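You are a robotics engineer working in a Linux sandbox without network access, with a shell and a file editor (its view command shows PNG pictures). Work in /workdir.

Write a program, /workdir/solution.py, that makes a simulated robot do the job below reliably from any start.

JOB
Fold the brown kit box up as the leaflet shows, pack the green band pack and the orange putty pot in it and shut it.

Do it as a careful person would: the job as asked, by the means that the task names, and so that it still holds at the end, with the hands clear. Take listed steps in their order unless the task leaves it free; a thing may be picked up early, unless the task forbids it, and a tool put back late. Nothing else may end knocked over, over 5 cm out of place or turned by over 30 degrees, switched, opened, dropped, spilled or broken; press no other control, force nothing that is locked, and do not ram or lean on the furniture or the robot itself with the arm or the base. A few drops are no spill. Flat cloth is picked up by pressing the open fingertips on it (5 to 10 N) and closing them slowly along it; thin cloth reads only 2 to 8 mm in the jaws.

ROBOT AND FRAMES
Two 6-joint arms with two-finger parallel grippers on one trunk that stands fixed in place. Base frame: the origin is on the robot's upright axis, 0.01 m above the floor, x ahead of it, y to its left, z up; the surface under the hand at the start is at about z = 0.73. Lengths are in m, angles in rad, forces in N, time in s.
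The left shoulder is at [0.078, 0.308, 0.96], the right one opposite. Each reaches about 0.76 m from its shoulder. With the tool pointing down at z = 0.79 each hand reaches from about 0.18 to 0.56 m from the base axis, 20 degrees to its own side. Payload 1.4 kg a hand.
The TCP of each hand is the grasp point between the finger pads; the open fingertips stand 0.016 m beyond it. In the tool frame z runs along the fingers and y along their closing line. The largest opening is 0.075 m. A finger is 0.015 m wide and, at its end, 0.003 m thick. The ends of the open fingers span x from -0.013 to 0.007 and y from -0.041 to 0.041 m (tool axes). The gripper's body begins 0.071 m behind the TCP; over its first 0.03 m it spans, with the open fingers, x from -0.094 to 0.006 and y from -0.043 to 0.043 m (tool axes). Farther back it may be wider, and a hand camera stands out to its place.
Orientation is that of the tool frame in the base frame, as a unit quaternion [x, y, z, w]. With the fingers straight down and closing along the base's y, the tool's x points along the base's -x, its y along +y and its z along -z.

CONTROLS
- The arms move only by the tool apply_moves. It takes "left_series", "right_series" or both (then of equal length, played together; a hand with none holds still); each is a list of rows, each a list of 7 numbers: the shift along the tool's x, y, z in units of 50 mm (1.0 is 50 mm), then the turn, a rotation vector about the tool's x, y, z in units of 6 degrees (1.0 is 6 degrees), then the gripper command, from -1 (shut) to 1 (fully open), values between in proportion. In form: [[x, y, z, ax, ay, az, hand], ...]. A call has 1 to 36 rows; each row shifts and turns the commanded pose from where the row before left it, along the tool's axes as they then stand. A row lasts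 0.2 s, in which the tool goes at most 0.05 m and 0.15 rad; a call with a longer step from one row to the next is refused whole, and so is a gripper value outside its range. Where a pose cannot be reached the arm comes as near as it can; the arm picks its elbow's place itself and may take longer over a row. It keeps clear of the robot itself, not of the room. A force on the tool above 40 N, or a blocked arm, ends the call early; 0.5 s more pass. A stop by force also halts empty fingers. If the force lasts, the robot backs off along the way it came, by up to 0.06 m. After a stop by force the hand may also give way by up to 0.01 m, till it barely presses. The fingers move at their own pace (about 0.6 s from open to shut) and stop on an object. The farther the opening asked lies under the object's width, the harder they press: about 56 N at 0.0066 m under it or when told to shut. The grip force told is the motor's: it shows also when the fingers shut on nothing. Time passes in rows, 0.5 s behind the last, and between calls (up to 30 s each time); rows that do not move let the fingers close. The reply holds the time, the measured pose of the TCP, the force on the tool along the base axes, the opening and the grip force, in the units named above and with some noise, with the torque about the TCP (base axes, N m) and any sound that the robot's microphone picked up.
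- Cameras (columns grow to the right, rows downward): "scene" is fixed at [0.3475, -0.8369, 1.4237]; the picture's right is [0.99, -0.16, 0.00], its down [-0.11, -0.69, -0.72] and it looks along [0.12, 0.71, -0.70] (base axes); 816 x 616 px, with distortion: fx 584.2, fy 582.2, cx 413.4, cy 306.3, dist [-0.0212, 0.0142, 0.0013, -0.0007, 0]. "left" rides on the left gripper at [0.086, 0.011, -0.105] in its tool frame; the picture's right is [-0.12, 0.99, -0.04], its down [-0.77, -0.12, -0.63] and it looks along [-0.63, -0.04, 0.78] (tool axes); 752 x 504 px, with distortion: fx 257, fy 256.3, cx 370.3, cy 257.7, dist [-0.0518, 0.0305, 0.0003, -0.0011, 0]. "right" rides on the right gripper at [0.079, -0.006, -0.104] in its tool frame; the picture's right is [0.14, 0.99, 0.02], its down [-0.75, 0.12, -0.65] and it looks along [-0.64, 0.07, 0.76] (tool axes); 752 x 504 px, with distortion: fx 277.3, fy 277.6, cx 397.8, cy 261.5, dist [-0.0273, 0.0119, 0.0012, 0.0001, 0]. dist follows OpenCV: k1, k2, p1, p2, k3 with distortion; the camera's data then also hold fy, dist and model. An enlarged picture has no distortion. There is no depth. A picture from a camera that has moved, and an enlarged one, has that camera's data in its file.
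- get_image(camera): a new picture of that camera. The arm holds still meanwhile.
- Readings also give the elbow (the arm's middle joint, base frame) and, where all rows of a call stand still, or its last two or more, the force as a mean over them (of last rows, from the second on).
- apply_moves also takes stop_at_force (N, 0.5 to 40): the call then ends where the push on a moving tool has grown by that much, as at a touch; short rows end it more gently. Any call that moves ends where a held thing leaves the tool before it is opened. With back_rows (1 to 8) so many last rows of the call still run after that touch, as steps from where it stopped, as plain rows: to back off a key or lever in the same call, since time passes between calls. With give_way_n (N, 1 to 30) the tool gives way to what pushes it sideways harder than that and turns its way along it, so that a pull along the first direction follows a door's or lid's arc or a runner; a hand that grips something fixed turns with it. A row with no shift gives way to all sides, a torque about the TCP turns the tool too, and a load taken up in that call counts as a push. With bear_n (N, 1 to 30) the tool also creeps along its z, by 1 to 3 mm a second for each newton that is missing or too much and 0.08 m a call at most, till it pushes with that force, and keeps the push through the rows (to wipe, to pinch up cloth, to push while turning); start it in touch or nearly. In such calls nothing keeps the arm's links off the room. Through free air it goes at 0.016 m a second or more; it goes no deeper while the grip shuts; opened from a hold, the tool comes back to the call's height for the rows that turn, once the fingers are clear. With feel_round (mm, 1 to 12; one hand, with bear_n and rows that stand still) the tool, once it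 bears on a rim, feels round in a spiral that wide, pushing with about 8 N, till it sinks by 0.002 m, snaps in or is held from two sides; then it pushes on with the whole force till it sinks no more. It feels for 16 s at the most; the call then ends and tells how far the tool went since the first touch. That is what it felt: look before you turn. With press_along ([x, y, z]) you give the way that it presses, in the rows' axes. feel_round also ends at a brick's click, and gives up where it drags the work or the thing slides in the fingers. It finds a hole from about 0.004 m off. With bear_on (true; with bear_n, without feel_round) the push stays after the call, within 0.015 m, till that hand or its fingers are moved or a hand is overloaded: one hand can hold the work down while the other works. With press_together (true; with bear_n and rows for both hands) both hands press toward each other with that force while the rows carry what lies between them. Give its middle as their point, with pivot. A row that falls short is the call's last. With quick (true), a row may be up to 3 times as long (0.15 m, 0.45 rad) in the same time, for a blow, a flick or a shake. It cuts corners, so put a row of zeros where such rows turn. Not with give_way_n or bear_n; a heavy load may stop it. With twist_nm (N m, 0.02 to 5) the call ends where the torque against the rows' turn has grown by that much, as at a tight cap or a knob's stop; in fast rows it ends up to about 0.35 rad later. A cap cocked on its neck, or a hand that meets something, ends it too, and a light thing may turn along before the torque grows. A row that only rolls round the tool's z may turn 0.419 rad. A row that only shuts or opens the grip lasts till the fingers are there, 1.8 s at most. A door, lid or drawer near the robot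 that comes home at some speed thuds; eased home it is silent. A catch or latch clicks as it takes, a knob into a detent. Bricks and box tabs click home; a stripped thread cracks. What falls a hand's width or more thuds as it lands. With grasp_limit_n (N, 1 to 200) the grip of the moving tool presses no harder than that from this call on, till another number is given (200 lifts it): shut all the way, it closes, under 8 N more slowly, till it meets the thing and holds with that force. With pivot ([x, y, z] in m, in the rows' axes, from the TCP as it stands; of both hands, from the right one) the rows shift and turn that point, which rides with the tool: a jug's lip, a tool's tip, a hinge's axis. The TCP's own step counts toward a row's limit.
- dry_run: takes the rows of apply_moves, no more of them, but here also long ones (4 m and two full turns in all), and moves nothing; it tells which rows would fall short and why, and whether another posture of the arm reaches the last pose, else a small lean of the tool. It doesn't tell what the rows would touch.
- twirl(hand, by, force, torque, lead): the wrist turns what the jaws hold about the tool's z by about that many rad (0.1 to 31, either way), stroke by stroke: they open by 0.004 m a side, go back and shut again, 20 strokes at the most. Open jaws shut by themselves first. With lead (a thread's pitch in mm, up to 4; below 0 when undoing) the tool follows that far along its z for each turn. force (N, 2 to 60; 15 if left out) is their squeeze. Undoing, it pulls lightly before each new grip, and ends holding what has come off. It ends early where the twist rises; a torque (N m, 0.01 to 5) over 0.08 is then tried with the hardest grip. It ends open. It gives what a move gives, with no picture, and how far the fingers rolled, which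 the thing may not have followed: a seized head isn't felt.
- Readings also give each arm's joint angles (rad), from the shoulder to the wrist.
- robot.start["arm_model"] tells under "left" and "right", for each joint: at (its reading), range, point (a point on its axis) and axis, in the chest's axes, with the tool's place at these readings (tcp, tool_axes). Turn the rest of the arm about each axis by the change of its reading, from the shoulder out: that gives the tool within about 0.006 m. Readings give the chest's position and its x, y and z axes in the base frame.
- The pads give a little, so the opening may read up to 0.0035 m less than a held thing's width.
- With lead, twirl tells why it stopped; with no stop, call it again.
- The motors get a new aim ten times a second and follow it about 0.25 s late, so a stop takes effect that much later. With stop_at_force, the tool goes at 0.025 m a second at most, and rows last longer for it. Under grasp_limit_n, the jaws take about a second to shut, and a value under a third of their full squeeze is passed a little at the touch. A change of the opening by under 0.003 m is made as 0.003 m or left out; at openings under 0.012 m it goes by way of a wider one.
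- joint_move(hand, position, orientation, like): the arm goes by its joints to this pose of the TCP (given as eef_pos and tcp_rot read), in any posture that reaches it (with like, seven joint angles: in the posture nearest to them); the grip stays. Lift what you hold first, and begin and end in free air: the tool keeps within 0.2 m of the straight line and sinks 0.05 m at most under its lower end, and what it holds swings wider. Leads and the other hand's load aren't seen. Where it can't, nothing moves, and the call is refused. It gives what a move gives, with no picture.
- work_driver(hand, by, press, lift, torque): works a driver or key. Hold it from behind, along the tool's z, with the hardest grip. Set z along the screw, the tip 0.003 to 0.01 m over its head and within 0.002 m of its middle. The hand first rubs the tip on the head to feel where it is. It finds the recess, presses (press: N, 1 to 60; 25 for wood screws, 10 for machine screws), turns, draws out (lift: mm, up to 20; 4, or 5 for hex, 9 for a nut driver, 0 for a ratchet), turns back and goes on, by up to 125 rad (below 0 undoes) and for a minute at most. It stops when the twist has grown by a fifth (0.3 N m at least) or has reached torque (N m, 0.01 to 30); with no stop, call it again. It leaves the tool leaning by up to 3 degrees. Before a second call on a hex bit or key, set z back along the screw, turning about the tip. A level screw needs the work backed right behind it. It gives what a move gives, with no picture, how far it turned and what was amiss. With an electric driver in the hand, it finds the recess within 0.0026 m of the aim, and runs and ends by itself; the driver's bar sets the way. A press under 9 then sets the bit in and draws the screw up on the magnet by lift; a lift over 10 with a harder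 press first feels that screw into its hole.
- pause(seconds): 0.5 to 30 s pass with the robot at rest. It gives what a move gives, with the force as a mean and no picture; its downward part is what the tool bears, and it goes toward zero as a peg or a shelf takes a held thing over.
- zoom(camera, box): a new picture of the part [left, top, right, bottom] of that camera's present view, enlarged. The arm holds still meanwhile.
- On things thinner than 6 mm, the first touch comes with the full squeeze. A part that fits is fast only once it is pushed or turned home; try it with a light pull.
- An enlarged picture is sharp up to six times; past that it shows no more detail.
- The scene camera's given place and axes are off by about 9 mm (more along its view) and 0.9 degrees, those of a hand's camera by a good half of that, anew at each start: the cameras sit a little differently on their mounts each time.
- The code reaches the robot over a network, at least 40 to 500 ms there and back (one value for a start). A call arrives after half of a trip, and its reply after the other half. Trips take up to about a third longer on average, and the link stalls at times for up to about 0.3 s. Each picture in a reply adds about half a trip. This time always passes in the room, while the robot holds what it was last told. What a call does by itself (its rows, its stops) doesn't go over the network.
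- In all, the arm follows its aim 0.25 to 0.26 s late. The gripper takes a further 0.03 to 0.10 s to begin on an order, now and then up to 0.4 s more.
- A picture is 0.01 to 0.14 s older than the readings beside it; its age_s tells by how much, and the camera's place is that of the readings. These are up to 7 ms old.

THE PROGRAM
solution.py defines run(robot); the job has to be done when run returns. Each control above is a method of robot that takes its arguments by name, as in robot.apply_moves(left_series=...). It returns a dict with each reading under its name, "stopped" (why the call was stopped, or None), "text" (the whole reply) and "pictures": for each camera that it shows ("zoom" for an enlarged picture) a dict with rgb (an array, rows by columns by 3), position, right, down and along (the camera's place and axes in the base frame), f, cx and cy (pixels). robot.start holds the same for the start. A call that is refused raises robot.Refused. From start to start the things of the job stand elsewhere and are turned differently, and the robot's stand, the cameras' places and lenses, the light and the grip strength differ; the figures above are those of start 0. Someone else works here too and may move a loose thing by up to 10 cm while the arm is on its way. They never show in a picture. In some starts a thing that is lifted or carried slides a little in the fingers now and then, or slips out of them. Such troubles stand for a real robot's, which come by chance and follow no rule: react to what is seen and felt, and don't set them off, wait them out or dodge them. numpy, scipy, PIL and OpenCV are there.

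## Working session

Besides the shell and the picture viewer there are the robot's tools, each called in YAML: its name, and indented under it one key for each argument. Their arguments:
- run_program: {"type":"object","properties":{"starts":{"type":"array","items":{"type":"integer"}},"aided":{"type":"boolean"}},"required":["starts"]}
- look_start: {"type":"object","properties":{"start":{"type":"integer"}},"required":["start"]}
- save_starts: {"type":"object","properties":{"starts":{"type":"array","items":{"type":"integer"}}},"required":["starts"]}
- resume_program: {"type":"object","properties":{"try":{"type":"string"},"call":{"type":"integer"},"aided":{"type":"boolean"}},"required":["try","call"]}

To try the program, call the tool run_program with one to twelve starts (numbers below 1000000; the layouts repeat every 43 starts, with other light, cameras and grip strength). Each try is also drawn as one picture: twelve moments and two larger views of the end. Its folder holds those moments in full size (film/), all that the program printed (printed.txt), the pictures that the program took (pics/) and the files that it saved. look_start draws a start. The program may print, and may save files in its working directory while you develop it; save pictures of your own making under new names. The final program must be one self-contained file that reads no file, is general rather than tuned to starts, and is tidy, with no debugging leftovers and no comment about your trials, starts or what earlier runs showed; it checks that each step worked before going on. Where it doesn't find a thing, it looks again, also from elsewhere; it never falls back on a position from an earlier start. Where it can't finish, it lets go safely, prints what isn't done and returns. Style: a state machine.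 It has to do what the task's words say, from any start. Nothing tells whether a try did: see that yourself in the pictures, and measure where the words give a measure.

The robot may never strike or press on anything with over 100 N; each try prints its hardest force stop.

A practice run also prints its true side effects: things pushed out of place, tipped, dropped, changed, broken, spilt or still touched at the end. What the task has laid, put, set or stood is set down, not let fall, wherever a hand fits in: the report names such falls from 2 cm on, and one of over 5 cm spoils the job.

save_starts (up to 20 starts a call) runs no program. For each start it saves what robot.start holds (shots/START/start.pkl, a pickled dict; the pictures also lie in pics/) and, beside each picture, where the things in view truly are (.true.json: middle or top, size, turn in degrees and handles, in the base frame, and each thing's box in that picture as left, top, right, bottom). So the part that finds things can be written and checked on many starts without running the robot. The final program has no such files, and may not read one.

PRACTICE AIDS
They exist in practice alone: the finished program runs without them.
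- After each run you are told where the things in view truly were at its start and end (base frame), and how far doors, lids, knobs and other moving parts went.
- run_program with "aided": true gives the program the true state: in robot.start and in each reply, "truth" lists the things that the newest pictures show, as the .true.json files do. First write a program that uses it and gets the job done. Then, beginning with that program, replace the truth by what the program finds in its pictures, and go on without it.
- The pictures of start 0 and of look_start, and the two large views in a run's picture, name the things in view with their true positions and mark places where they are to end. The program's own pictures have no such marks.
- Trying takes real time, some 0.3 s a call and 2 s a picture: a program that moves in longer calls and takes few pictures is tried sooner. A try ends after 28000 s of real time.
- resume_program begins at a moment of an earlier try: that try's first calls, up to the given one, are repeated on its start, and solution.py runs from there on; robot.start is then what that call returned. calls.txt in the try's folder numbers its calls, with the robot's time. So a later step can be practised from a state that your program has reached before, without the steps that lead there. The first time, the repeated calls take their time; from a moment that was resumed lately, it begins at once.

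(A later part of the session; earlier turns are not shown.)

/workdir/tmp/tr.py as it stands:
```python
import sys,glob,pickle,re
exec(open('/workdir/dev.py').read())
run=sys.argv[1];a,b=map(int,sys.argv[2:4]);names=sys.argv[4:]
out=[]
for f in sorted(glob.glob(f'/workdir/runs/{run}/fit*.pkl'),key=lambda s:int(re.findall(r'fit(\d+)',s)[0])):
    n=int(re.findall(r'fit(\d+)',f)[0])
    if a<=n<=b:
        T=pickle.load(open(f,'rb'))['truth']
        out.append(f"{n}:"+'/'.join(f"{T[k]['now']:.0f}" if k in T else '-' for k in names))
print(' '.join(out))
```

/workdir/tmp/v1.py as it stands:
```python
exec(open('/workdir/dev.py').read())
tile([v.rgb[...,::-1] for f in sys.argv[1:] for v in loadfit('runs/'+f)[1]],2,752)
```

View /workdir/tmp/m.png

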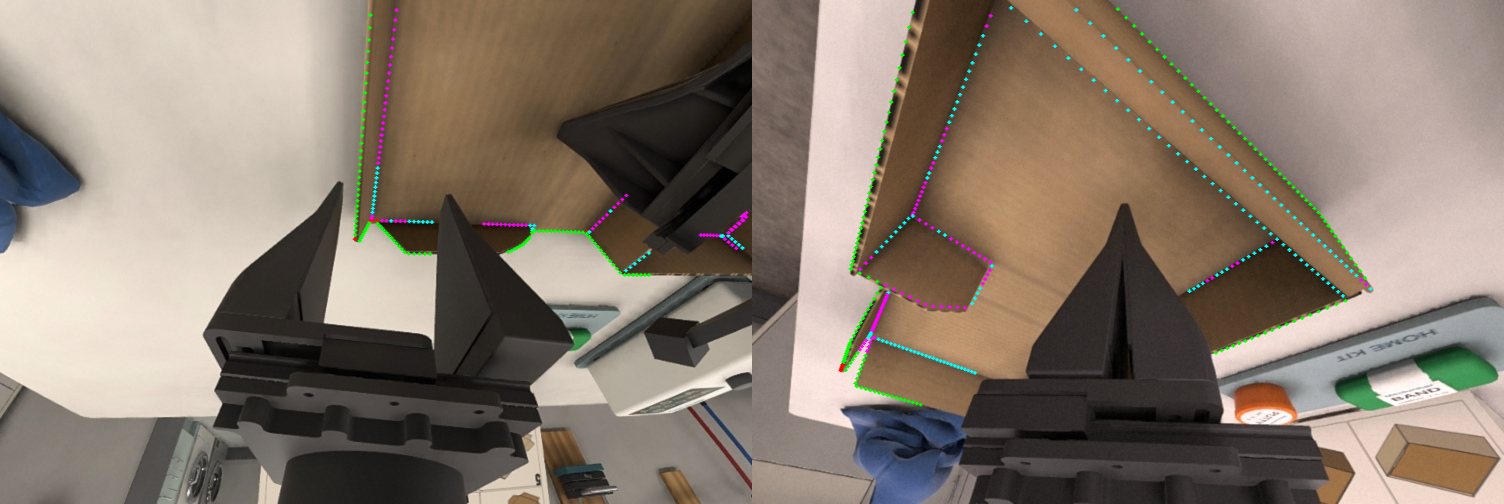

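```bash
cd /workdir && awk -F'[# ]' '$2>=387 && $2<=402' runs/093_start49/log.txt | cut -c1-150; echo; for r in runs/093*; do n=$(grep -m1 click $r/log.txt | cut -d' ' -f1 | tr -d '#'); echo "${r#runs/093_start}: $(awk -F'[# ]' -v n=$n '$2>n && $2<=n+3' $r/log.txt | grep -E "right tip|A front" | tail -2 | cut -d' ' -f4- | sed 's/gap.*//' | tr '\n' ' ') $(python3 tmp/tr.py ${r#runs/} $((n-9)) $((n+7)) 'near back ear' 'far back ear')"; done
```

```text
#387 fit l 0.71 [ 384. -121.] -6 d [-7.  0.  2.] 0  
#388 A front=90 rim=60 inner=120
#395 t744.3 left tip [-26.6  74.   54.7] lag [-0.4 -1.2  5.1] F [-1.2  0.6  6.7] gap 0.0 42.2 tilt [2.2 6.1]
#396 TEXT None ['heard: click, click']
#396 t746.3 left tip [-29.8  78.6  42.8] lag [-13.8 -30.4  25.4] F [ 0.2 -1.1 29.8] gap 0.0 41.9 tilt [2.9 5.1]
#396 t746.3 right tip [-34.2  67.3  -3.3] lag [28.6 31.9 39.6] F [ 1.2 -3.  17.7] gap 0.0 42.2 tilt [-23.1 -36.4]
#397 A front=90 rim=81 inner=99
#398 t749.8 left tip [-31.5  85.9  40.4] lag [-15.5 -23.   22.7] F [-2.4  0.1 28.8] gap 0.0 43.1 tilt [2.6 2.9]
#398 t749.8 right tip [-30.8  54.7  31.2] lag [3.4 3.3 4.7] F [ 1.1  2.6 -2.1] gap 0.0 42.6 tilt [-23.7 -36.9]
#399 A front=89 rim=86 inner=93
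#402 fit lr 0.73 [ 384. -124.] -6 d [-7.  1.  2.] 0  rim=81/86 inner=99/93 nbe=93/75
#402 CK front t752
#402 CK wings t752
#402 stand [370.   4.   0.] 7.1 0
#402 roomiest 17.5 1 Grip right near at0 f1 p0 g0

111: tip [-16.8  52.4  30.2] lag [ 3.5  0.9 -0.8] F [ 1.4  0.5 -3.7]  rim=83 inner=96  674:87/96
44: rim=84 inner=96  524:94/92 527:94/92
45: rim=91 inner=89 tip [-51.2  57.9  27. ] lag [ 1.4  2.2 -0.2] F [ 0.2  1.  -3.6]   388:93/94 402:93/94
47: tip [-36.8  54.6  27.4] lag [1.8 1.2 0.5] F [ 0.3  1.3 -3.6]  rim=89 inner=92  430:95/94 445:95/94
49: tip [-30.8  54.7  31.2] lag [3.4 3.3 4.7] F [ 1.1  2.6 -2.1]  rim=86 inner=93  387:94/95 402:75/95
50: tip [-30.2  48.   32.3] lag [1.3 0.7 0.5] F [ 0.1  1.2 -3.9]  rim=89 inner=90  510:94/97 525:94/97
53: tip [-43.6  56.9  27. ] lag [ 2.5 -0.4  0.1] F [-0.8  0.2 -3.6]  rim=91 inner=88  462:95/92 476:95/92
55: tip [-30.9  43.8   9.5] lag [  3.   -9.1 -15. ] F [ 11.3   9.5 -19.2]  rim=82 inner=98  353:93/94 366:93/94
60: tip [-19.3  51.2  35.4] lag [ 3.   0.4 -0.3] F [ 0.9  0.7 -3.2]  rim=90 inner=91  375:94/93
62: tip [-10.4  68.7  42.8] lag [ 2.  -0.3 -1.1] F [-0.1  0.2 -2.8]  rim=90 inner=91  363:98/90
63: tip [-30.4  47.   28.2] lag [1.3 2.4 1.6] F [ 2.2  3.1 -2.8]  rim=83 inner=96  348:95/93 363:95/93
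95: tip [-37.4  39.8   8.9] lag [ -3.4 -11.5 -20.2] F [  3.8  10.9 -22.9]  rim=89 inner=92  385:97/96 399:97/96
```

```bash
cd /workdir && for r in runs/08[79]* runs/09[013]*; do n=$(grep -m1 click $r/log.txt | cut -d' ' -f1 | tr -d '#'); [ -z "$n" ] && continue; echo -n "${r#runs/}:$(awk -F'[# ]' -v n=$n '$2>n-32 && $2<=n+1' $r/log.txt | grep -E "A front" | grep -v near | sed -E 's/.*rim=([0-9]+).*/\1/' | tr '\n' ',')$(awk -F'[# ]' -v n=$n '$2>n && $2<=n+9' $r/log.txt | grep -o -m1 ' tilt[0-9]') " | sed 's/_start/:/'; done; rm -f tmp/m.png; ls runs/091_start52/fit4[3-5]*; python3 tmp/v1.py 091_start52/fit434.pkl $(ls runs/091_start52/fit4[4-5]* | head -1 | sed 's/runs.//')
```

```text
087:11: 087:13:60,71,84, 087:14:88,83,82,71,90, 087:16:29,46,55,58,79,89, 087:2:59,82, 087:3:59,79,88, 087:5:59,86, 087:9:60,77,90, 089:1:70,71,80, 089:10:69,69,77,90, 089:12:70,71,88, 089:17:60,60,70,89, 089:19:59,59,67,80, 089:2:70,70,81, 089:4:59,59,81, 089:6:60,60,81, 089:7:56,59,59,81, 089:8:70,71,80,80, 090:10:67,72,88, 090:15:60,60,80, 090:18:59,59,72,87, 090:43:69,69,81, 090:46:59,59,82, 090:54:60,60,81, 090:56:59,59,64,86, 090:57:60,60,81, 090:59:60,60,65,69,75,78,78,83, 090:8:71,73,82, 091:20:59,59,66,74,77,80, tilt6 091:21:60,60,82, 091:22:71,73,90, 091:23:68,70,79,79,79,80, 091:24:59,60,81, 091:26:71,73,93, 091:27:72,73,89, 091:28:64,66,81, 091:29:59,60,80, 091:30: 091:52:67,68,89, tilt5 093:111:60,60,68,82, 093:44:63,62,64,66,66,68,68,68,84, 093:45:70,74, 093:47:60,60,82, 093:49:59,60,81, 093:50:59,59,81, tilt3 093:53:70,71,85, 093:55:71,71,81, 093:60:59,60,64,85, 093:62:59,59,63,67,84, 093:63:71,72,80, 093:95:70,71,82, tilt8 runs/091_start52/fit430.pkl
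runs/091_start52/fit434.pkl
runs/091_start52/fit444.pkl
runs/091_start52/fit453.pkl
```

View /workdir/tmp/m.png

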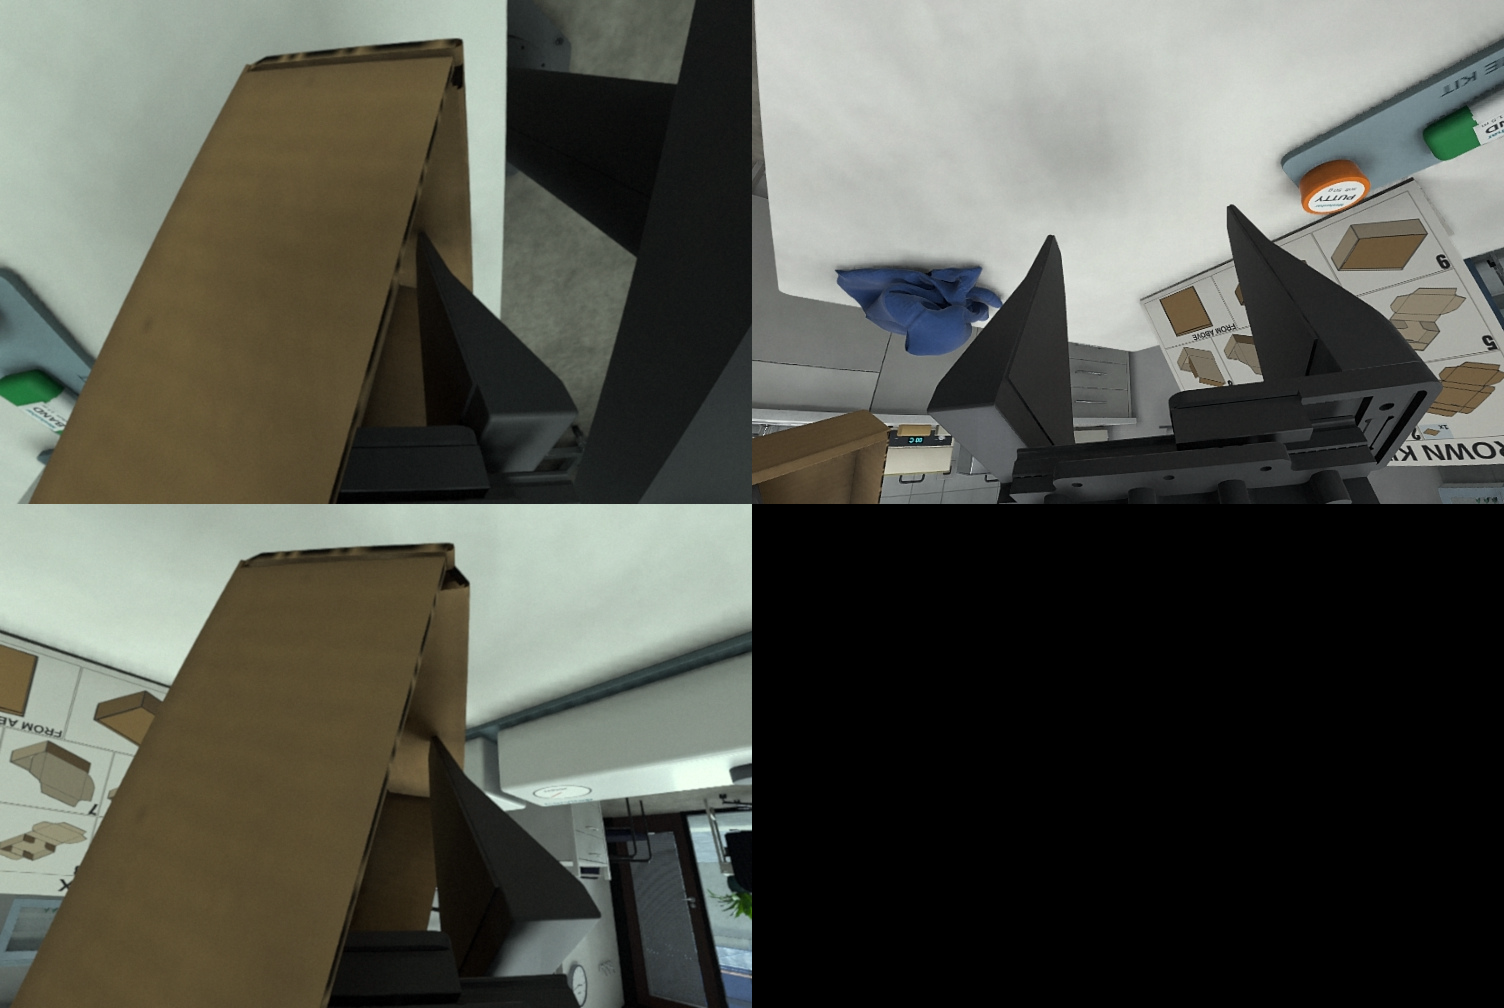

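```bash
cd /workdir && grep -n "def lowest_tip" -A5 src/a_geom.py | cut -d- -f2-; grep -n "def hand_parts" -A22 src/a_geom.py | cut -d- -f2-; grep -n "^def attitude" -A6 src/a_geom.py | cut -d- -f2-; cat dev.py | head -30; cat tmp/s3.py; awk -F'[# ]' '$2>=626 && $2<=671' runs/093_start45/log.txt | grep -E "item o|Take|in hand" | cut -c1-120
```

```text
114:def lowest_tip(rot, y=0.0):
    """The point across a fingertip's flat end that meets the table first."""
    return np.array([0.0015 - 0.0055 * np.clip(rot[2, 0] * 20, -1, 1), y, TIP[2]])


def link_frames(hand, joints):
167:def hand_parts(gap):
    """Convex pieces of a hand in its tool frame: the fingers from their tips, body and camera."""
    levels = [(16, -4, 3), (-9, -27, 7.5), (-33, -50, 17), (-54, -92, 22), (-63, -92, 22)]
    parts = [np.vstack([block((back, 7), (0, sign * thick), (z,)) * MM + sign * gap / 2 * Y
                        for z, back, thick in pair])
             for pair in zip(levels, levels[1:]) for sign in (-1, 1)]
    parts.append(block((-94, 7), (-45, 45), (-63, -88)) * MM)
    for first in (0, 45):
        parts.append(np.array([heading(a) * 30 + (-44, 0, z)
                               for a in range(first, 360, 90) for z in (-88, -195)]) * MM)
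    parts.append(block((-20, 80), (-12, 12), (-112, -126)) * MM)
    parts.append(np.array([(x, y, z) for y in (-22, 22) for x, z in
                           ((70, -116), (91, -95), (112, -116), (91, -137))]) * MM)
    return np.array(parts)


LINK_PARTS = [(1, block((-15, 55), (-35, 35), (20, 300)) * MM),
              (2, block((-15, 90), (-45, 45), (230, 355)) * MM),
              (2, block((60, 295), (-30, 30), (295, 353)) * MM),
              (3, block((237, 345), (-35, 35), (296, 375)) * MM),
              (3, block((309, 369), (-30, 30), (355, 415)) * MM)]
LINK_MASSES = [(1, 1.5, (0.02, 0, 0.13)), (2, 1.0, (0.14, 0, 0.32)), (3, 0.47, (0.32, 0, 0.38)),
               (4, 0.4, (0.34, 0, 0.33)), (5, 0.6, (0.42, 0, 0.32))]
105:def attitude(yaw, lean_to=0.0, lean=0.0):
    """Fingers down and turned by yaw, then the hand leant towards the heading lean_to."""
    return spin(heading(lean_to + 90), lean) @ spin(Z, yaw) @ DOWN


def tip_pose(point, rot, tip=TIP):
    return frame(rot, np.asarray(point, float) - rot @ tip)
import glob,pickle,sys,json,time,os
for f in sorted(glob.glob('/workdir/src/[a-z]_*.py')): exec(compile(open(f).read(),f,'exec'))
np.set_printoptions(precision=2,suppress=True,linewidth=200)
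def dbg(view,scale=1):
    im=view.rgb[...,::-1].copy();sk,miss,top,met=view.debug
    for p,f,m in zip(sk.pixels,sk.free,met):
        cv2.circle(im,tuple(int(round(x*16)) for x in p),20,((0,255,0) if f else (255,255,0)) if m else ((0,0,255) if f else (255,0,255)),-1,cv2.LINE_AA,4)
    return im
def tile(ims,cols=3,w=600,out='/workdir/tmp/m.png'):
    h=max(int(i.shape[0]*w/i.shape[1]) for i in ims);rows=(len(ims)+cols-1)//cols;M=np.zeros((rows*h,cols*w,3),'u1')
    for k,i in enumerate(ims):
        i=cv2.resize(i,(w,int(i.shape[0]*w/i.shape[1])),interpolation=cv2.INTER_AREA);M[k//cols*h:k//cols*h+i.shape[0],k%cols*w:k%cols*w+w]=i
    cv2.imwrite(out,M)
def vset(d):
    v=View.__new__(View);d=dict(d);v.rgb=cv2.imdecode(d.pop('jpg'),1);v.hidden=cv2.imdecode(d.pop('hid'),0);v.__dict__.update(d);v.smooth=cv2.GaussianBlur(v.rgb.astype(np.float32),(0,0),0.8)+8;return v
def loadfit(f):
    d=pickle.load(open(f,'rb'));b=Belief.__new__(Belief);b.__dict__.update(d['belief']);return b,[vset(v) for v in d['views']],d
class _U(pickle.Unpickler):
    def persistent_load(s,p): return None if p[0]=='robot' else vset(p[1]) if p[0]=='view' else globals()[p[1]]
def loadck(f): return _U(open(f,'rb')).load()[0]
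log=print
_h=open('/workdir/exp/harness.py').read();exec(_h[_h.index('def upgrade'):_h.index('_restore=')])
_lf=loadfit
def loadfit(f):
    b,v,d=_lf(f);return upgrade(b),v,d
exec(open('tmp/s1.py').read().split('for f in sys')[0])
for f in ('090_start48/ck081.pkl','090_start52/ck085.pkl'):
    g=loadck('runs/'+f);b=g.belief
    print(f,b.stand,g.walls,{k:(np.round(v[:,:2].min(0),2),np.round(v.max(0),3)) for k,v in g.obstacles.items()})
    x,y,_=apply(inverse(b.box),g.covered).T;print(x.min(),x.max(),y.min(),y.max())
    st=b.stand+0.06*heading(b.yaw+90)
    for walls in (g.walls,):
        Rehearsal(g,b.stand,lambda h:h.draw_out(walls,g.covered,st));print()
#644 item orang 1.0 [ 575. -165.  766.] -19
#648 item orang 0.89 [ 563. -178.  750.] 0 [ 554. -158.  774.] -14.0 79
#651 item orang 0.61 [ 560. -167.  751.] 0 [ 554. -158.  774.] -14.0 79
#651 planned Take right orang e15 s0 t44 l14 r1 a0 g75
#653 item orang 1.0 [ 560. -158.  753.] 0 [ 554. -158.  774.] -14.0 79
#666 in hand 0.76 [-4.1  0.9 10.7] [ -0.2 -15.5  -0.1]
#671 item orang 0.78 [345. -56. 755.] 0 [331. -53. 777.] -73.0 79
```

```bash
cd /workdir && ls && wc -l src/*.py && cat mk && cat exp/job.py && cat ed.py
```

```text
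A
B
F
FK
L
P
S
__pycache__
dev.py
ed.py
exp
fake.py
last
mk
montage.py
old
pics
runs
shots
solution.py
src
start0
tmp
   218 src/a_geom.py
    76 src/b_box.py
   250 src/c_belief.py
   232 src/d_fit.py
   220 src/e_room.py
   229 src/f_rig.py
   381 src/g_strokes.py
   580 src/h_skills.py
   242 src/i_table.py
   309 src/j_pack.py
   375 src/k_job.py
  3112 total
#!/bin/bash
cd /workdir; cat src/[a-z]_*.py exp/harness.py $1 > solution.py; echo "CK='$2'" >> solution.py; python3 -m py_compile solution.py
VERB=0
def sub(f,a,b,n=1):
    p='/workdir/'+(f if '/' in f else __import__('glob').glob(f'/workdir/src/{f}_*.py')[0][9:]);s=open(p).read()
    assert s.count(a)>=1 and (n==0 or s.count(a)==n),(f,s.count(a),a[:60]);open(p,'w').write(s.replace(a,b))
def span(f,a,z,b):
    """replace from the start of a up to (not including) z"""
    p='/workdir/'+(f if '/' in f else __import__('glob').glob(f'/workdir/src/{f}_*.py')[0][9:]);s=open(p).read()
    assert s.count(a)==1,(f,s.count(a),a[:60]);i=s.index(a);j=s.index(z,i+1) if z else len(s);open(p,'w').write(s[:i]+b+s[j:])
```

```bash
cd /workdir && cat src/g_strokes.py
```

```text
# ----------------------------------------------------------------------------
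# Strokes: where a hand is, in the box's frame, at each angle of the panel that it folds
# ----------------------------------------------------------------------------

PLAY = 4 * MM
FINGER = 3 * MM
AJAR = 0.04
FRONT = ("front", "rim", "inner")
FRONT_EARS = ("near front ear", "far front ear")
ROLLED = {"front": 89, "rim": 57, "inner": 122, "near": 88, "far": 88, "near front ear": 90, "far front ear": 90}
COVER = ("back", "lid", "flap")
LID = ("lid",)


def folds_at(hinges, keys, angle):
    """The angles of some hinges, between their keys, when they add up to this angle."""
    return {name: np.interp(angle, np.sum(keys, 1), key) for name, key in zip(hinges, np.transpose(keys))}


class Plan:
    """A way to use a hand: the panels that its fingers may touch, distances of its own to be kept,
    and further poses and openings that the other hand must leave room for."""

    touching, spare, poses = (), (), ()


class Still(Plan):
    """A shut hand that stays where it is."""

    cost, spare = 0, [AMPLE]

    def __init__(self, hand, pose):
        self.hand, self.poses = hand, [(pose, SHUT)]

    def __repr__(self):
        return "Still"

    def stands(self, box):
        return []


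class Hold(Plan):
    """Shut fingers that press flat card onto the table."""

    height, gap, rise = HALF_CARD, SHUT, 0.03

    def __init__(self, hand, force, folds, x, y, yaw, lean_x, lean_y):
        self.folds = folds
        rot = spin((-lean_y, lean_x, 0), 1) @ attitude(yaw)
        self.hand, self.force, self.spot, self.tip = hand, force, np.array([x, y, 0]), lowest_tip(rot)
        self.local = tip_pose(self.spot + self.height * Z, rot, self.tip)
        self.cost = (5 + (lean_x ** 2 + lean_y ** 2) / 160) * MM

    def __repr__(self):
        return f"Hold {self.hand} {(self.spot[:2]*1000).round()} lean {np.degrees(-self.local[:2,2]).round()} x {self.local[:2,0]}"

    def hover(self, box):
        return shifted(box @ self.local, self.rise * Z), self.gap

    def stands(self, box):
        yield box @ self.local, self.gap, (), pressing(self.hand, box @ self.local, -self.force * Z, self.tip)
        yield *self.hover(box), ()
        if self.folds:
            yield box @ self.local, SHUT, self.folds


class Pin(Hold):
    """Parted fingers, leaning away from a cloth, slide off the flap, gather the cloth and press it onto the table."""

    gap, rise, touching = 0.06, 0.05, ("cloth",)

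    def __init__(self, start, length, *attitude):
        super().__init__("right", 10, (), *start, *attitude)
        self.length = length

    def stands(self, box):
        return [*super().stands(box), (box @ shifted(self.local, -self.length * Y), self.gap, ())]


class Peer(Plan):
    """An open hand that shows its camera a target from above."""

    def __init__(self, hand, target, turn, sway, height, back, lean, higher):
        way = unit((target - SHOULDER[hand]) * [1, 1, 0])
        bearing = bearing_of(way)
        rot = spin(way, sway) @ attitude(bearing + turn, bearing + 180, lean)
        self.hand, self.pose = hand, tip_pose(target - way * back + (height + higher) * Z, rot)
        self.cost = (abs(back) + higher) / 10 + abs(lean) * 0.1 * MM

    def __repr__(self):
        return "Peer"

    def stands(self, box):
        return [(self.pose, OPEN, ())]


class Stroke(Plan):
    """The jaws stand across the hinge of a base panel; the outer finger is the one beyond it."""

    radius = 38 * MM
    pushes = 0.0
    berth, lift = 8 * MM, 0.04

    def __init__(self, stages, base, hand, flip, pitch, along):
        self.stages, self.base, self.hand, self.flip, self.along = stages, PANELS[base], hand, flip, along
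        across = flip * self.base.outward
        self.upright = spin(self.base.outward, pitch) @ np.array([np.cross(Z, across), across, -Z]).T
        self.cost = pitch ** 2 / 130 * MM + abs(along) * 0.03
        self.text = f"{type(self).__name__} {hand} {base} at{along*1000:.0f} f{flip:.0f} p{pitch:.0f}"

    def __repr__(self):
        return self.text + f" g{(getattr(self,'gap',0) or 0)*1000:.0f}"

    def attitude(self, lean):
        return spin(self.base.axis, lean) @ self.upright

    def outer_tip(self, gap):
        return lowest_tip(self.upright, self.flip * gap / 2)

    def inner_tip(self, gap):
        return self.outer_tip(-gap)

    def command(self, box, angle, force):
        """The pose and opening under which the working finger pushes with this force."""
        point, rot, gap, way = self.station(angle)
        pose = box @ tip_pose(point + way * [1, 1, 0] * PLAY * min(force, 1), rot, self.tip(gap))
        return pressing(self.hand, pose, box[:3, :3] @ way * force, self.tip(gap)), gap

    def clear(self, box, angle, back, up=0.0):
        """The pose and opening with the working finger drawn back from the card."""
        point, rot, gap, way = self.station(angle)
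        return box @ tip_pose(point - unit(way * [1, 1, 0]) * back + up * Z, rot, self.tip(gap)), gap

    def stands(self, box):
        for angle, force in self.stages:
            yield *self.clear(box, angle, 0), self.angles(angle), self.command(box, angle, force)[0]
        for stand in (self.hover(box, 0), self.hover(box)):
            yield *stand, self.angles(self.stages[0][0])

    def hover(self, box, up=0.035):
        return self.clear(box, self.stages[0][0], self.berth, up)

    def progress(self, box, pose, gap, near):
        tip, angles = apply(inverse(box) @ pose, self.tip(gap)), near + np.arange(-40, 21)
        misses = [np.linalg.norm(point + way * [1, 1, 0] * PLAY - tip)
                  for point, _, _, way in map(self.station, angles)]
        return angles[np.argmin(misses)], min(misses)


class Push(Stroke):
    """The outer finger carries the edge of the last of some hinged panels up and over."""

    def __init__(self, stages, hinges, keys, depth, hand, flip, pitch, along, gap, lean=-7):
        super().__init__(stages, hinges[-1], hand, flip, pitch, along)
        self.lean, self.gap, self.hinges, self.depth = lean, gap, hinges, depth
        self.pushes = stages[0][1]
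        self.keys, self.tip = np.array(keys, float), self.outer_tip
        self.touching = hinges + tuple(name for name in PANELS if name.endswith(" ear") and PANELS[name].parent in hinges)
        if hinges == LID:
            self.touching, self.berth, self.lift = COVER, 25 * MM, 0.1

    def angles(self, angle):
        return folds_at(self.hinges, self.keys, angle)

    def station(self, angle):
        pose, rot = panel_frame(self.hinges[-1], self.angles(angle)), self.attitude(self.lean)
        edge = apply(pose, self.base.spot(self.base.length, self.along, -HALF_CARD))
        depth = np.interp(angle, (60, 90), (min(self.depth, 14 * MM), 14 * MM))
        point = edge - depth * spin(self.base.axis, max(angle, 90 + self.lean)) @ self.base.outward
        return point, rot, self.gap, spin(self.base.axis, max(angle, 90 - angle / 3)) @ Z


class Prise(Push):
    """The outer fingertip presses against the cut edge of flat card and lifts it by friction."""

    def station(self, angle):
        return *super().station(angle)[:3], spin(self.base.axis, 90 + max(angle - 16, -angle / 4)) @ Z


class Poke(Stroke):
    """The tips of shut fingers follow the outside of back wall, lid and flap; the keys' numbers stand for angles.

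    A key is a panel, the tips' distances in mm from its hinge and off its outer face, the three
    angles, the hand's lean to the front and its force.
    """

    touching = COVER + FRONT

    def __init__(self, keys, gap, hand, flip, pitch, along, sway):
        super().__init__([(number, key[-1]) for number, key in enumerate(keys)], "lid", hand, flip, pitch, along)
        self.keys, self.gap, self.sway = keys, gap, sway
        self.cost += abs(along) * 0.3 + sway ** 2 * 10 * MM
        self.text += f' s{sway:.1f}'

    def tip(self, gap):
        return TIP - self.flip * gap / 2 * Y

    def between(self, number, column):
        first = min(int(number), len(self.keys) - 2)
        a, b = (np.array(column(key), float) for key in self.keys[first:first + 2])
        return a + (b - a) * (number - first)

    def angles(self, number):
        return dict(zip(COVER, self.between(number, lambda key: key[3])))

    def station(self, number):
        def spot(key):
            pose = panel_frame(key[0], self.angles(number))
            point = apply(pose, PANELS[key[0]].spot(key[1] * MM, 0, -key[2] * MM - HALF_CARD - FINGER))
            return point + self.along * X, pose[:3, 2]

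        point, way = self.between(number, spot)
        lean = self.between(number, lambda key: key[4])
        return point, self.attitude(lean) @ spin(Y, self.sway * (abs(lean) - 30)), self.gap, way

    def hover(self, box, up=0.035):
        return self.clear(box, 0, 0, up)

    def leg(self, first, last):
        """The stages from one key to another."""
        return [(number, self.between(number, lambda key: key[5])) for number in np.arange(first, last + 0.1, 0.25)]


class Tuck(Stroke):
    """The straight edge of the outer finger takes an ear round; it starts low, to spare the side."""

    radius = 42 * MM

    def __init__(self, stages, ear, side_angle, hand, pitch, lean, turn, gap):
        self.name, self.ear, self.side = ear, PANELS[ear], PANELS[ear].parent
        flip = PANELS[self.side].axis @ self.ear.outward
        super().__init__(stages, self.side, hand, flip, flip * pitch, 0.0)
        self.touching, self.tip, self.side_angle = (ear, self.side), self.outer_tip, side_angle
        self.lean, self.gap, self.turned = lean, gap, spin(Z, -flip * turn) @ self.upright
        self.cost += abs(turn) * 0.2 * MM + (lean + 9) * MM + 0.3 * (gap - AJAR)
        self.text += f" t{turn:.0f} l{lean:.0f}"

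    def angles(self, angle):
        rest = self.side_angle
        sides = rest, min(rest + 7, 96), min(rest + 5, 91.5), min(rest, 91.5)
        return {self.side: np.interp(angle, (0, 15, 60, 100), sides), self.name: angle}

    def station(self, angle):
        pose = panel_frame(self.name, self.angles(angle))
        way, outward = pose[:3, 2], pose[:3, :3] @ self.ear.outward
        rot = spin(self.base.axis, np.interp(angle, (110, 155), (self.lean, 9))) @ self.turned
        height = np.interp(angle, (20, 60, 125, 155), (20 * MM, 28 * MM, 18 * MM, 14 * MM))
        length = (0.048 - height) / -rot[2, 2]
        edge = np.array([(0.007, self.flip * back * (FINGER + 0.2 * up), TIP[2] - up)
                         for up in (length, 0) for back in (0, 1)])
        edge = (edge - self.tip(0)) @ rot.T
        spot = apply(pose, self.ear.spot(self.radius, 0, -HALF_CARD) + 20 * MM * self.base.outward)
        point = np.linalg.solve([way, outward, Z], [way @ spot - (edge @ way).max(),
                                                    outward @ (spot - edge[0]), height])
        return point, rot, self.gap, way

    def hover(self, box, up=0.06):
        overhang = min(up, 0.035) / np.tan(np.radians(min(self.side_angle, 90)))
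        return self.clear(box, self.stages[0][0], 11 * MM + overhang, up)


class Roll(Push):
    """The inner finger takes the inner wall over and down while the outer one backs the front wall."""

    def __init__(self, stages, keys, hand, flip, pitch, along, lean):
        super().__init__(stages, FRONT, keys, None, hand, flip, pitch, along, None, lean)
        self.tip, self.touching = self.inner_tip, FRONT + FRONT_EARS
        self.berth = np.interp(stages[0][0], (35, 75), (21, 8)) * MM

    def station(self, angle):
        pose = panel_frame("inner", self.angles(angle))
        lean = self.lean * np.interp(angle, (90, 150, 180, 235, 268), (0.5, 1, 1, 0.45, 0))
        across = spin(self.base.axis, lean) @ Y
        radius = np.interp(angle, (100, 150, 215, 250), (29, 39, 39, 30)) * MM
        point = apply(pose, self.base.spot(radius, self.along, -HALF_CARD))
        point = point + across * np.interp(angle - lean, (150, 200), (FINGER, 0))
        wall = PANELS["front"].hinge[1] + HALF_CARD + np.interp(angle, (90, 150, 200, 250), (50 * MM, 25 * MM, 14 * MM, 3 * MM))
        wall = max(wall, apply(pose, self.base.hinge)[1] + 6 * MM)
        way = spin(self.base.axis, np.clip(min(self.angles(angle)["front"] + 100, 180), angle - 30, 1.5 * angle - 45)) @ Z
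        return point, self.attitude(lean), np.clip((wall - point[1]) / across[1], 13 * MM, OPEN), way


class Unroll(Stroke):
    """Shut fingers push a half-rolled wall open by its edge and press it flat; the keys' numbers stand for angles."""

    touching, gap = FRONT + FRONT_EARS, SHUT

    def __init__(self, now, hand, flip, pitch, along):
        super().__init__(list(enumerate((1, 2, 3, 3, 7))), "inner", hand, flip, pitch, along)
        self.keys, self.tip = np.array([now, (now[0] / 2, *now[1:]), (0, *now[1:]), (0, 10, 40), (0, 0, 0)]), self.outer_tip

    def angles(self, number):
        return {name: np.interp(number, range(5), key) for name, key in zip(FRONT, self.keys.T)}

    def station(self, number):
        edge = apply(panel_frame("inner", self.angles(number)), self.base.spot(self.base.length, self.along, HALF_CARD))
        way = spin(X, np.interp(number, (2, 3, 4), (0, -25, -90))) @ Y
        return edge - 14 * MM * np.cross(X, way) - 2 * FINGER * way[1] * Y, self.upright, SHUT, way


class Clasp(Stroke):
    """The jaws pinch the rolled wall together."""

    gap = 0.03

    def __init__(self, hand, flip, pitch, along):
        super().__init__((), "inner", hand, flip, pitch, along)
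        self.touching, self.pitch = FRONT + FRONT_EARS, pitch

    def pose(self, box, up=0.0):
        return box @ tip_pose((self.along, 78 * MM, 32 * MM + up), self.attitude(-1))

    def hover(self, box, up=0.055):
        return self.pose(box, up), self.gap

    def stands(self, box):
        return [(self.pose(box, up), 0.02, ROLLED) for up in (0, 0.04)]


class Chock(Hold):
    """Shut fingers stand on the floor against the foot of the inner wall."""

    def __init__(self, hand, force, x, *attitude):
        super().__init__(hand, force, (), x, 0.06, *attitude)
        fingers = apply(self.local, hand_parts(SHUT)[:2])
        self.cost = self.cost / 3 + 3 * max(fingers[..., 1].max() - fingers[:, :4, 1].max(), 0)

    def stands(self, box):
        return [(shifted(pose, -5 * MM * box[:3, 1]), gap, ROLLED, *commands) for pose, gap, _, *commands in super().stands(box)]


class Press(Hold):
    """The flat ends of shut fingers press on the ridge of the rolled wall."""

    height = 57.5 * MM

    def __init__(self, hand, x, *attitude):
        super().__init__(hand, 27, (), x, 0.075, *attitude)
        rot = self.local[:3, :3]
        self.touching, self.tip, self.local = FRONT + FRONT_EARS, TIP, tip_pose(self.spot + self.height * Z, rot)
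        breadth = np.abs(rot[1, :2]) @ (11 * MM, 2 * FINGER)
        self.cost = self.cost / 2 + 4 * (12.6 * MM - breadth) + 0.1 * max(-rot[1, 2] - 0.09, 0)


class Grip(Stroke):
    """The jaws hold a wall upright by its faces."""

    def __init__(self, angles, wall, hand, flip, pitch, along):
        super().__init__((), wall, hand, flip, pitch, along)
        self.wall, self.touching, self.overhang = wall, (wall,), 30 * MM * np.cos(np.radians(angles[wall]))

    def pose(self, box, out=0.0, up=0.0):
        return box @ tip_pose(self.base.spot(out, self.along, 26 * MM + up), self.upright)

    def hover(self, box, up=0.045):
        return self.pose(box, self.overhang, up), AJAR

    def stands(self, box):
        return [(*self.hover(box, up), ()) for up in (0, 0.045)]


class Clamp(Stroke):
    """The jaws hold the box by the top of its finished front wall, leaning away from the lid."""

    touching = FRONT + FRONT_EARS
    force, tip, gap, rise = 3, TIP, 0.032, 0.04

    def __init__(self, folds, hand, flip, pitch, along, lean):
        super().__init__((), "front", hand, flip, pitch, along)
        self.folds, self.spot = folds, np.array([along, 78 * MM, 42 * MM])
        self.local = tip_pose(self.spot, self.attitude(-lean))
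        self.cost += lean * 0.3 * MM
        self.text += f" l{lean:.0f}"

    def hover(self, box):
        return shifted(box @ self.local, self.rise * Z), self.gap

    def stands(self, box):
        return [(box @ self.local, self.gap, self.folds), (*self.hover(box), ())]
```

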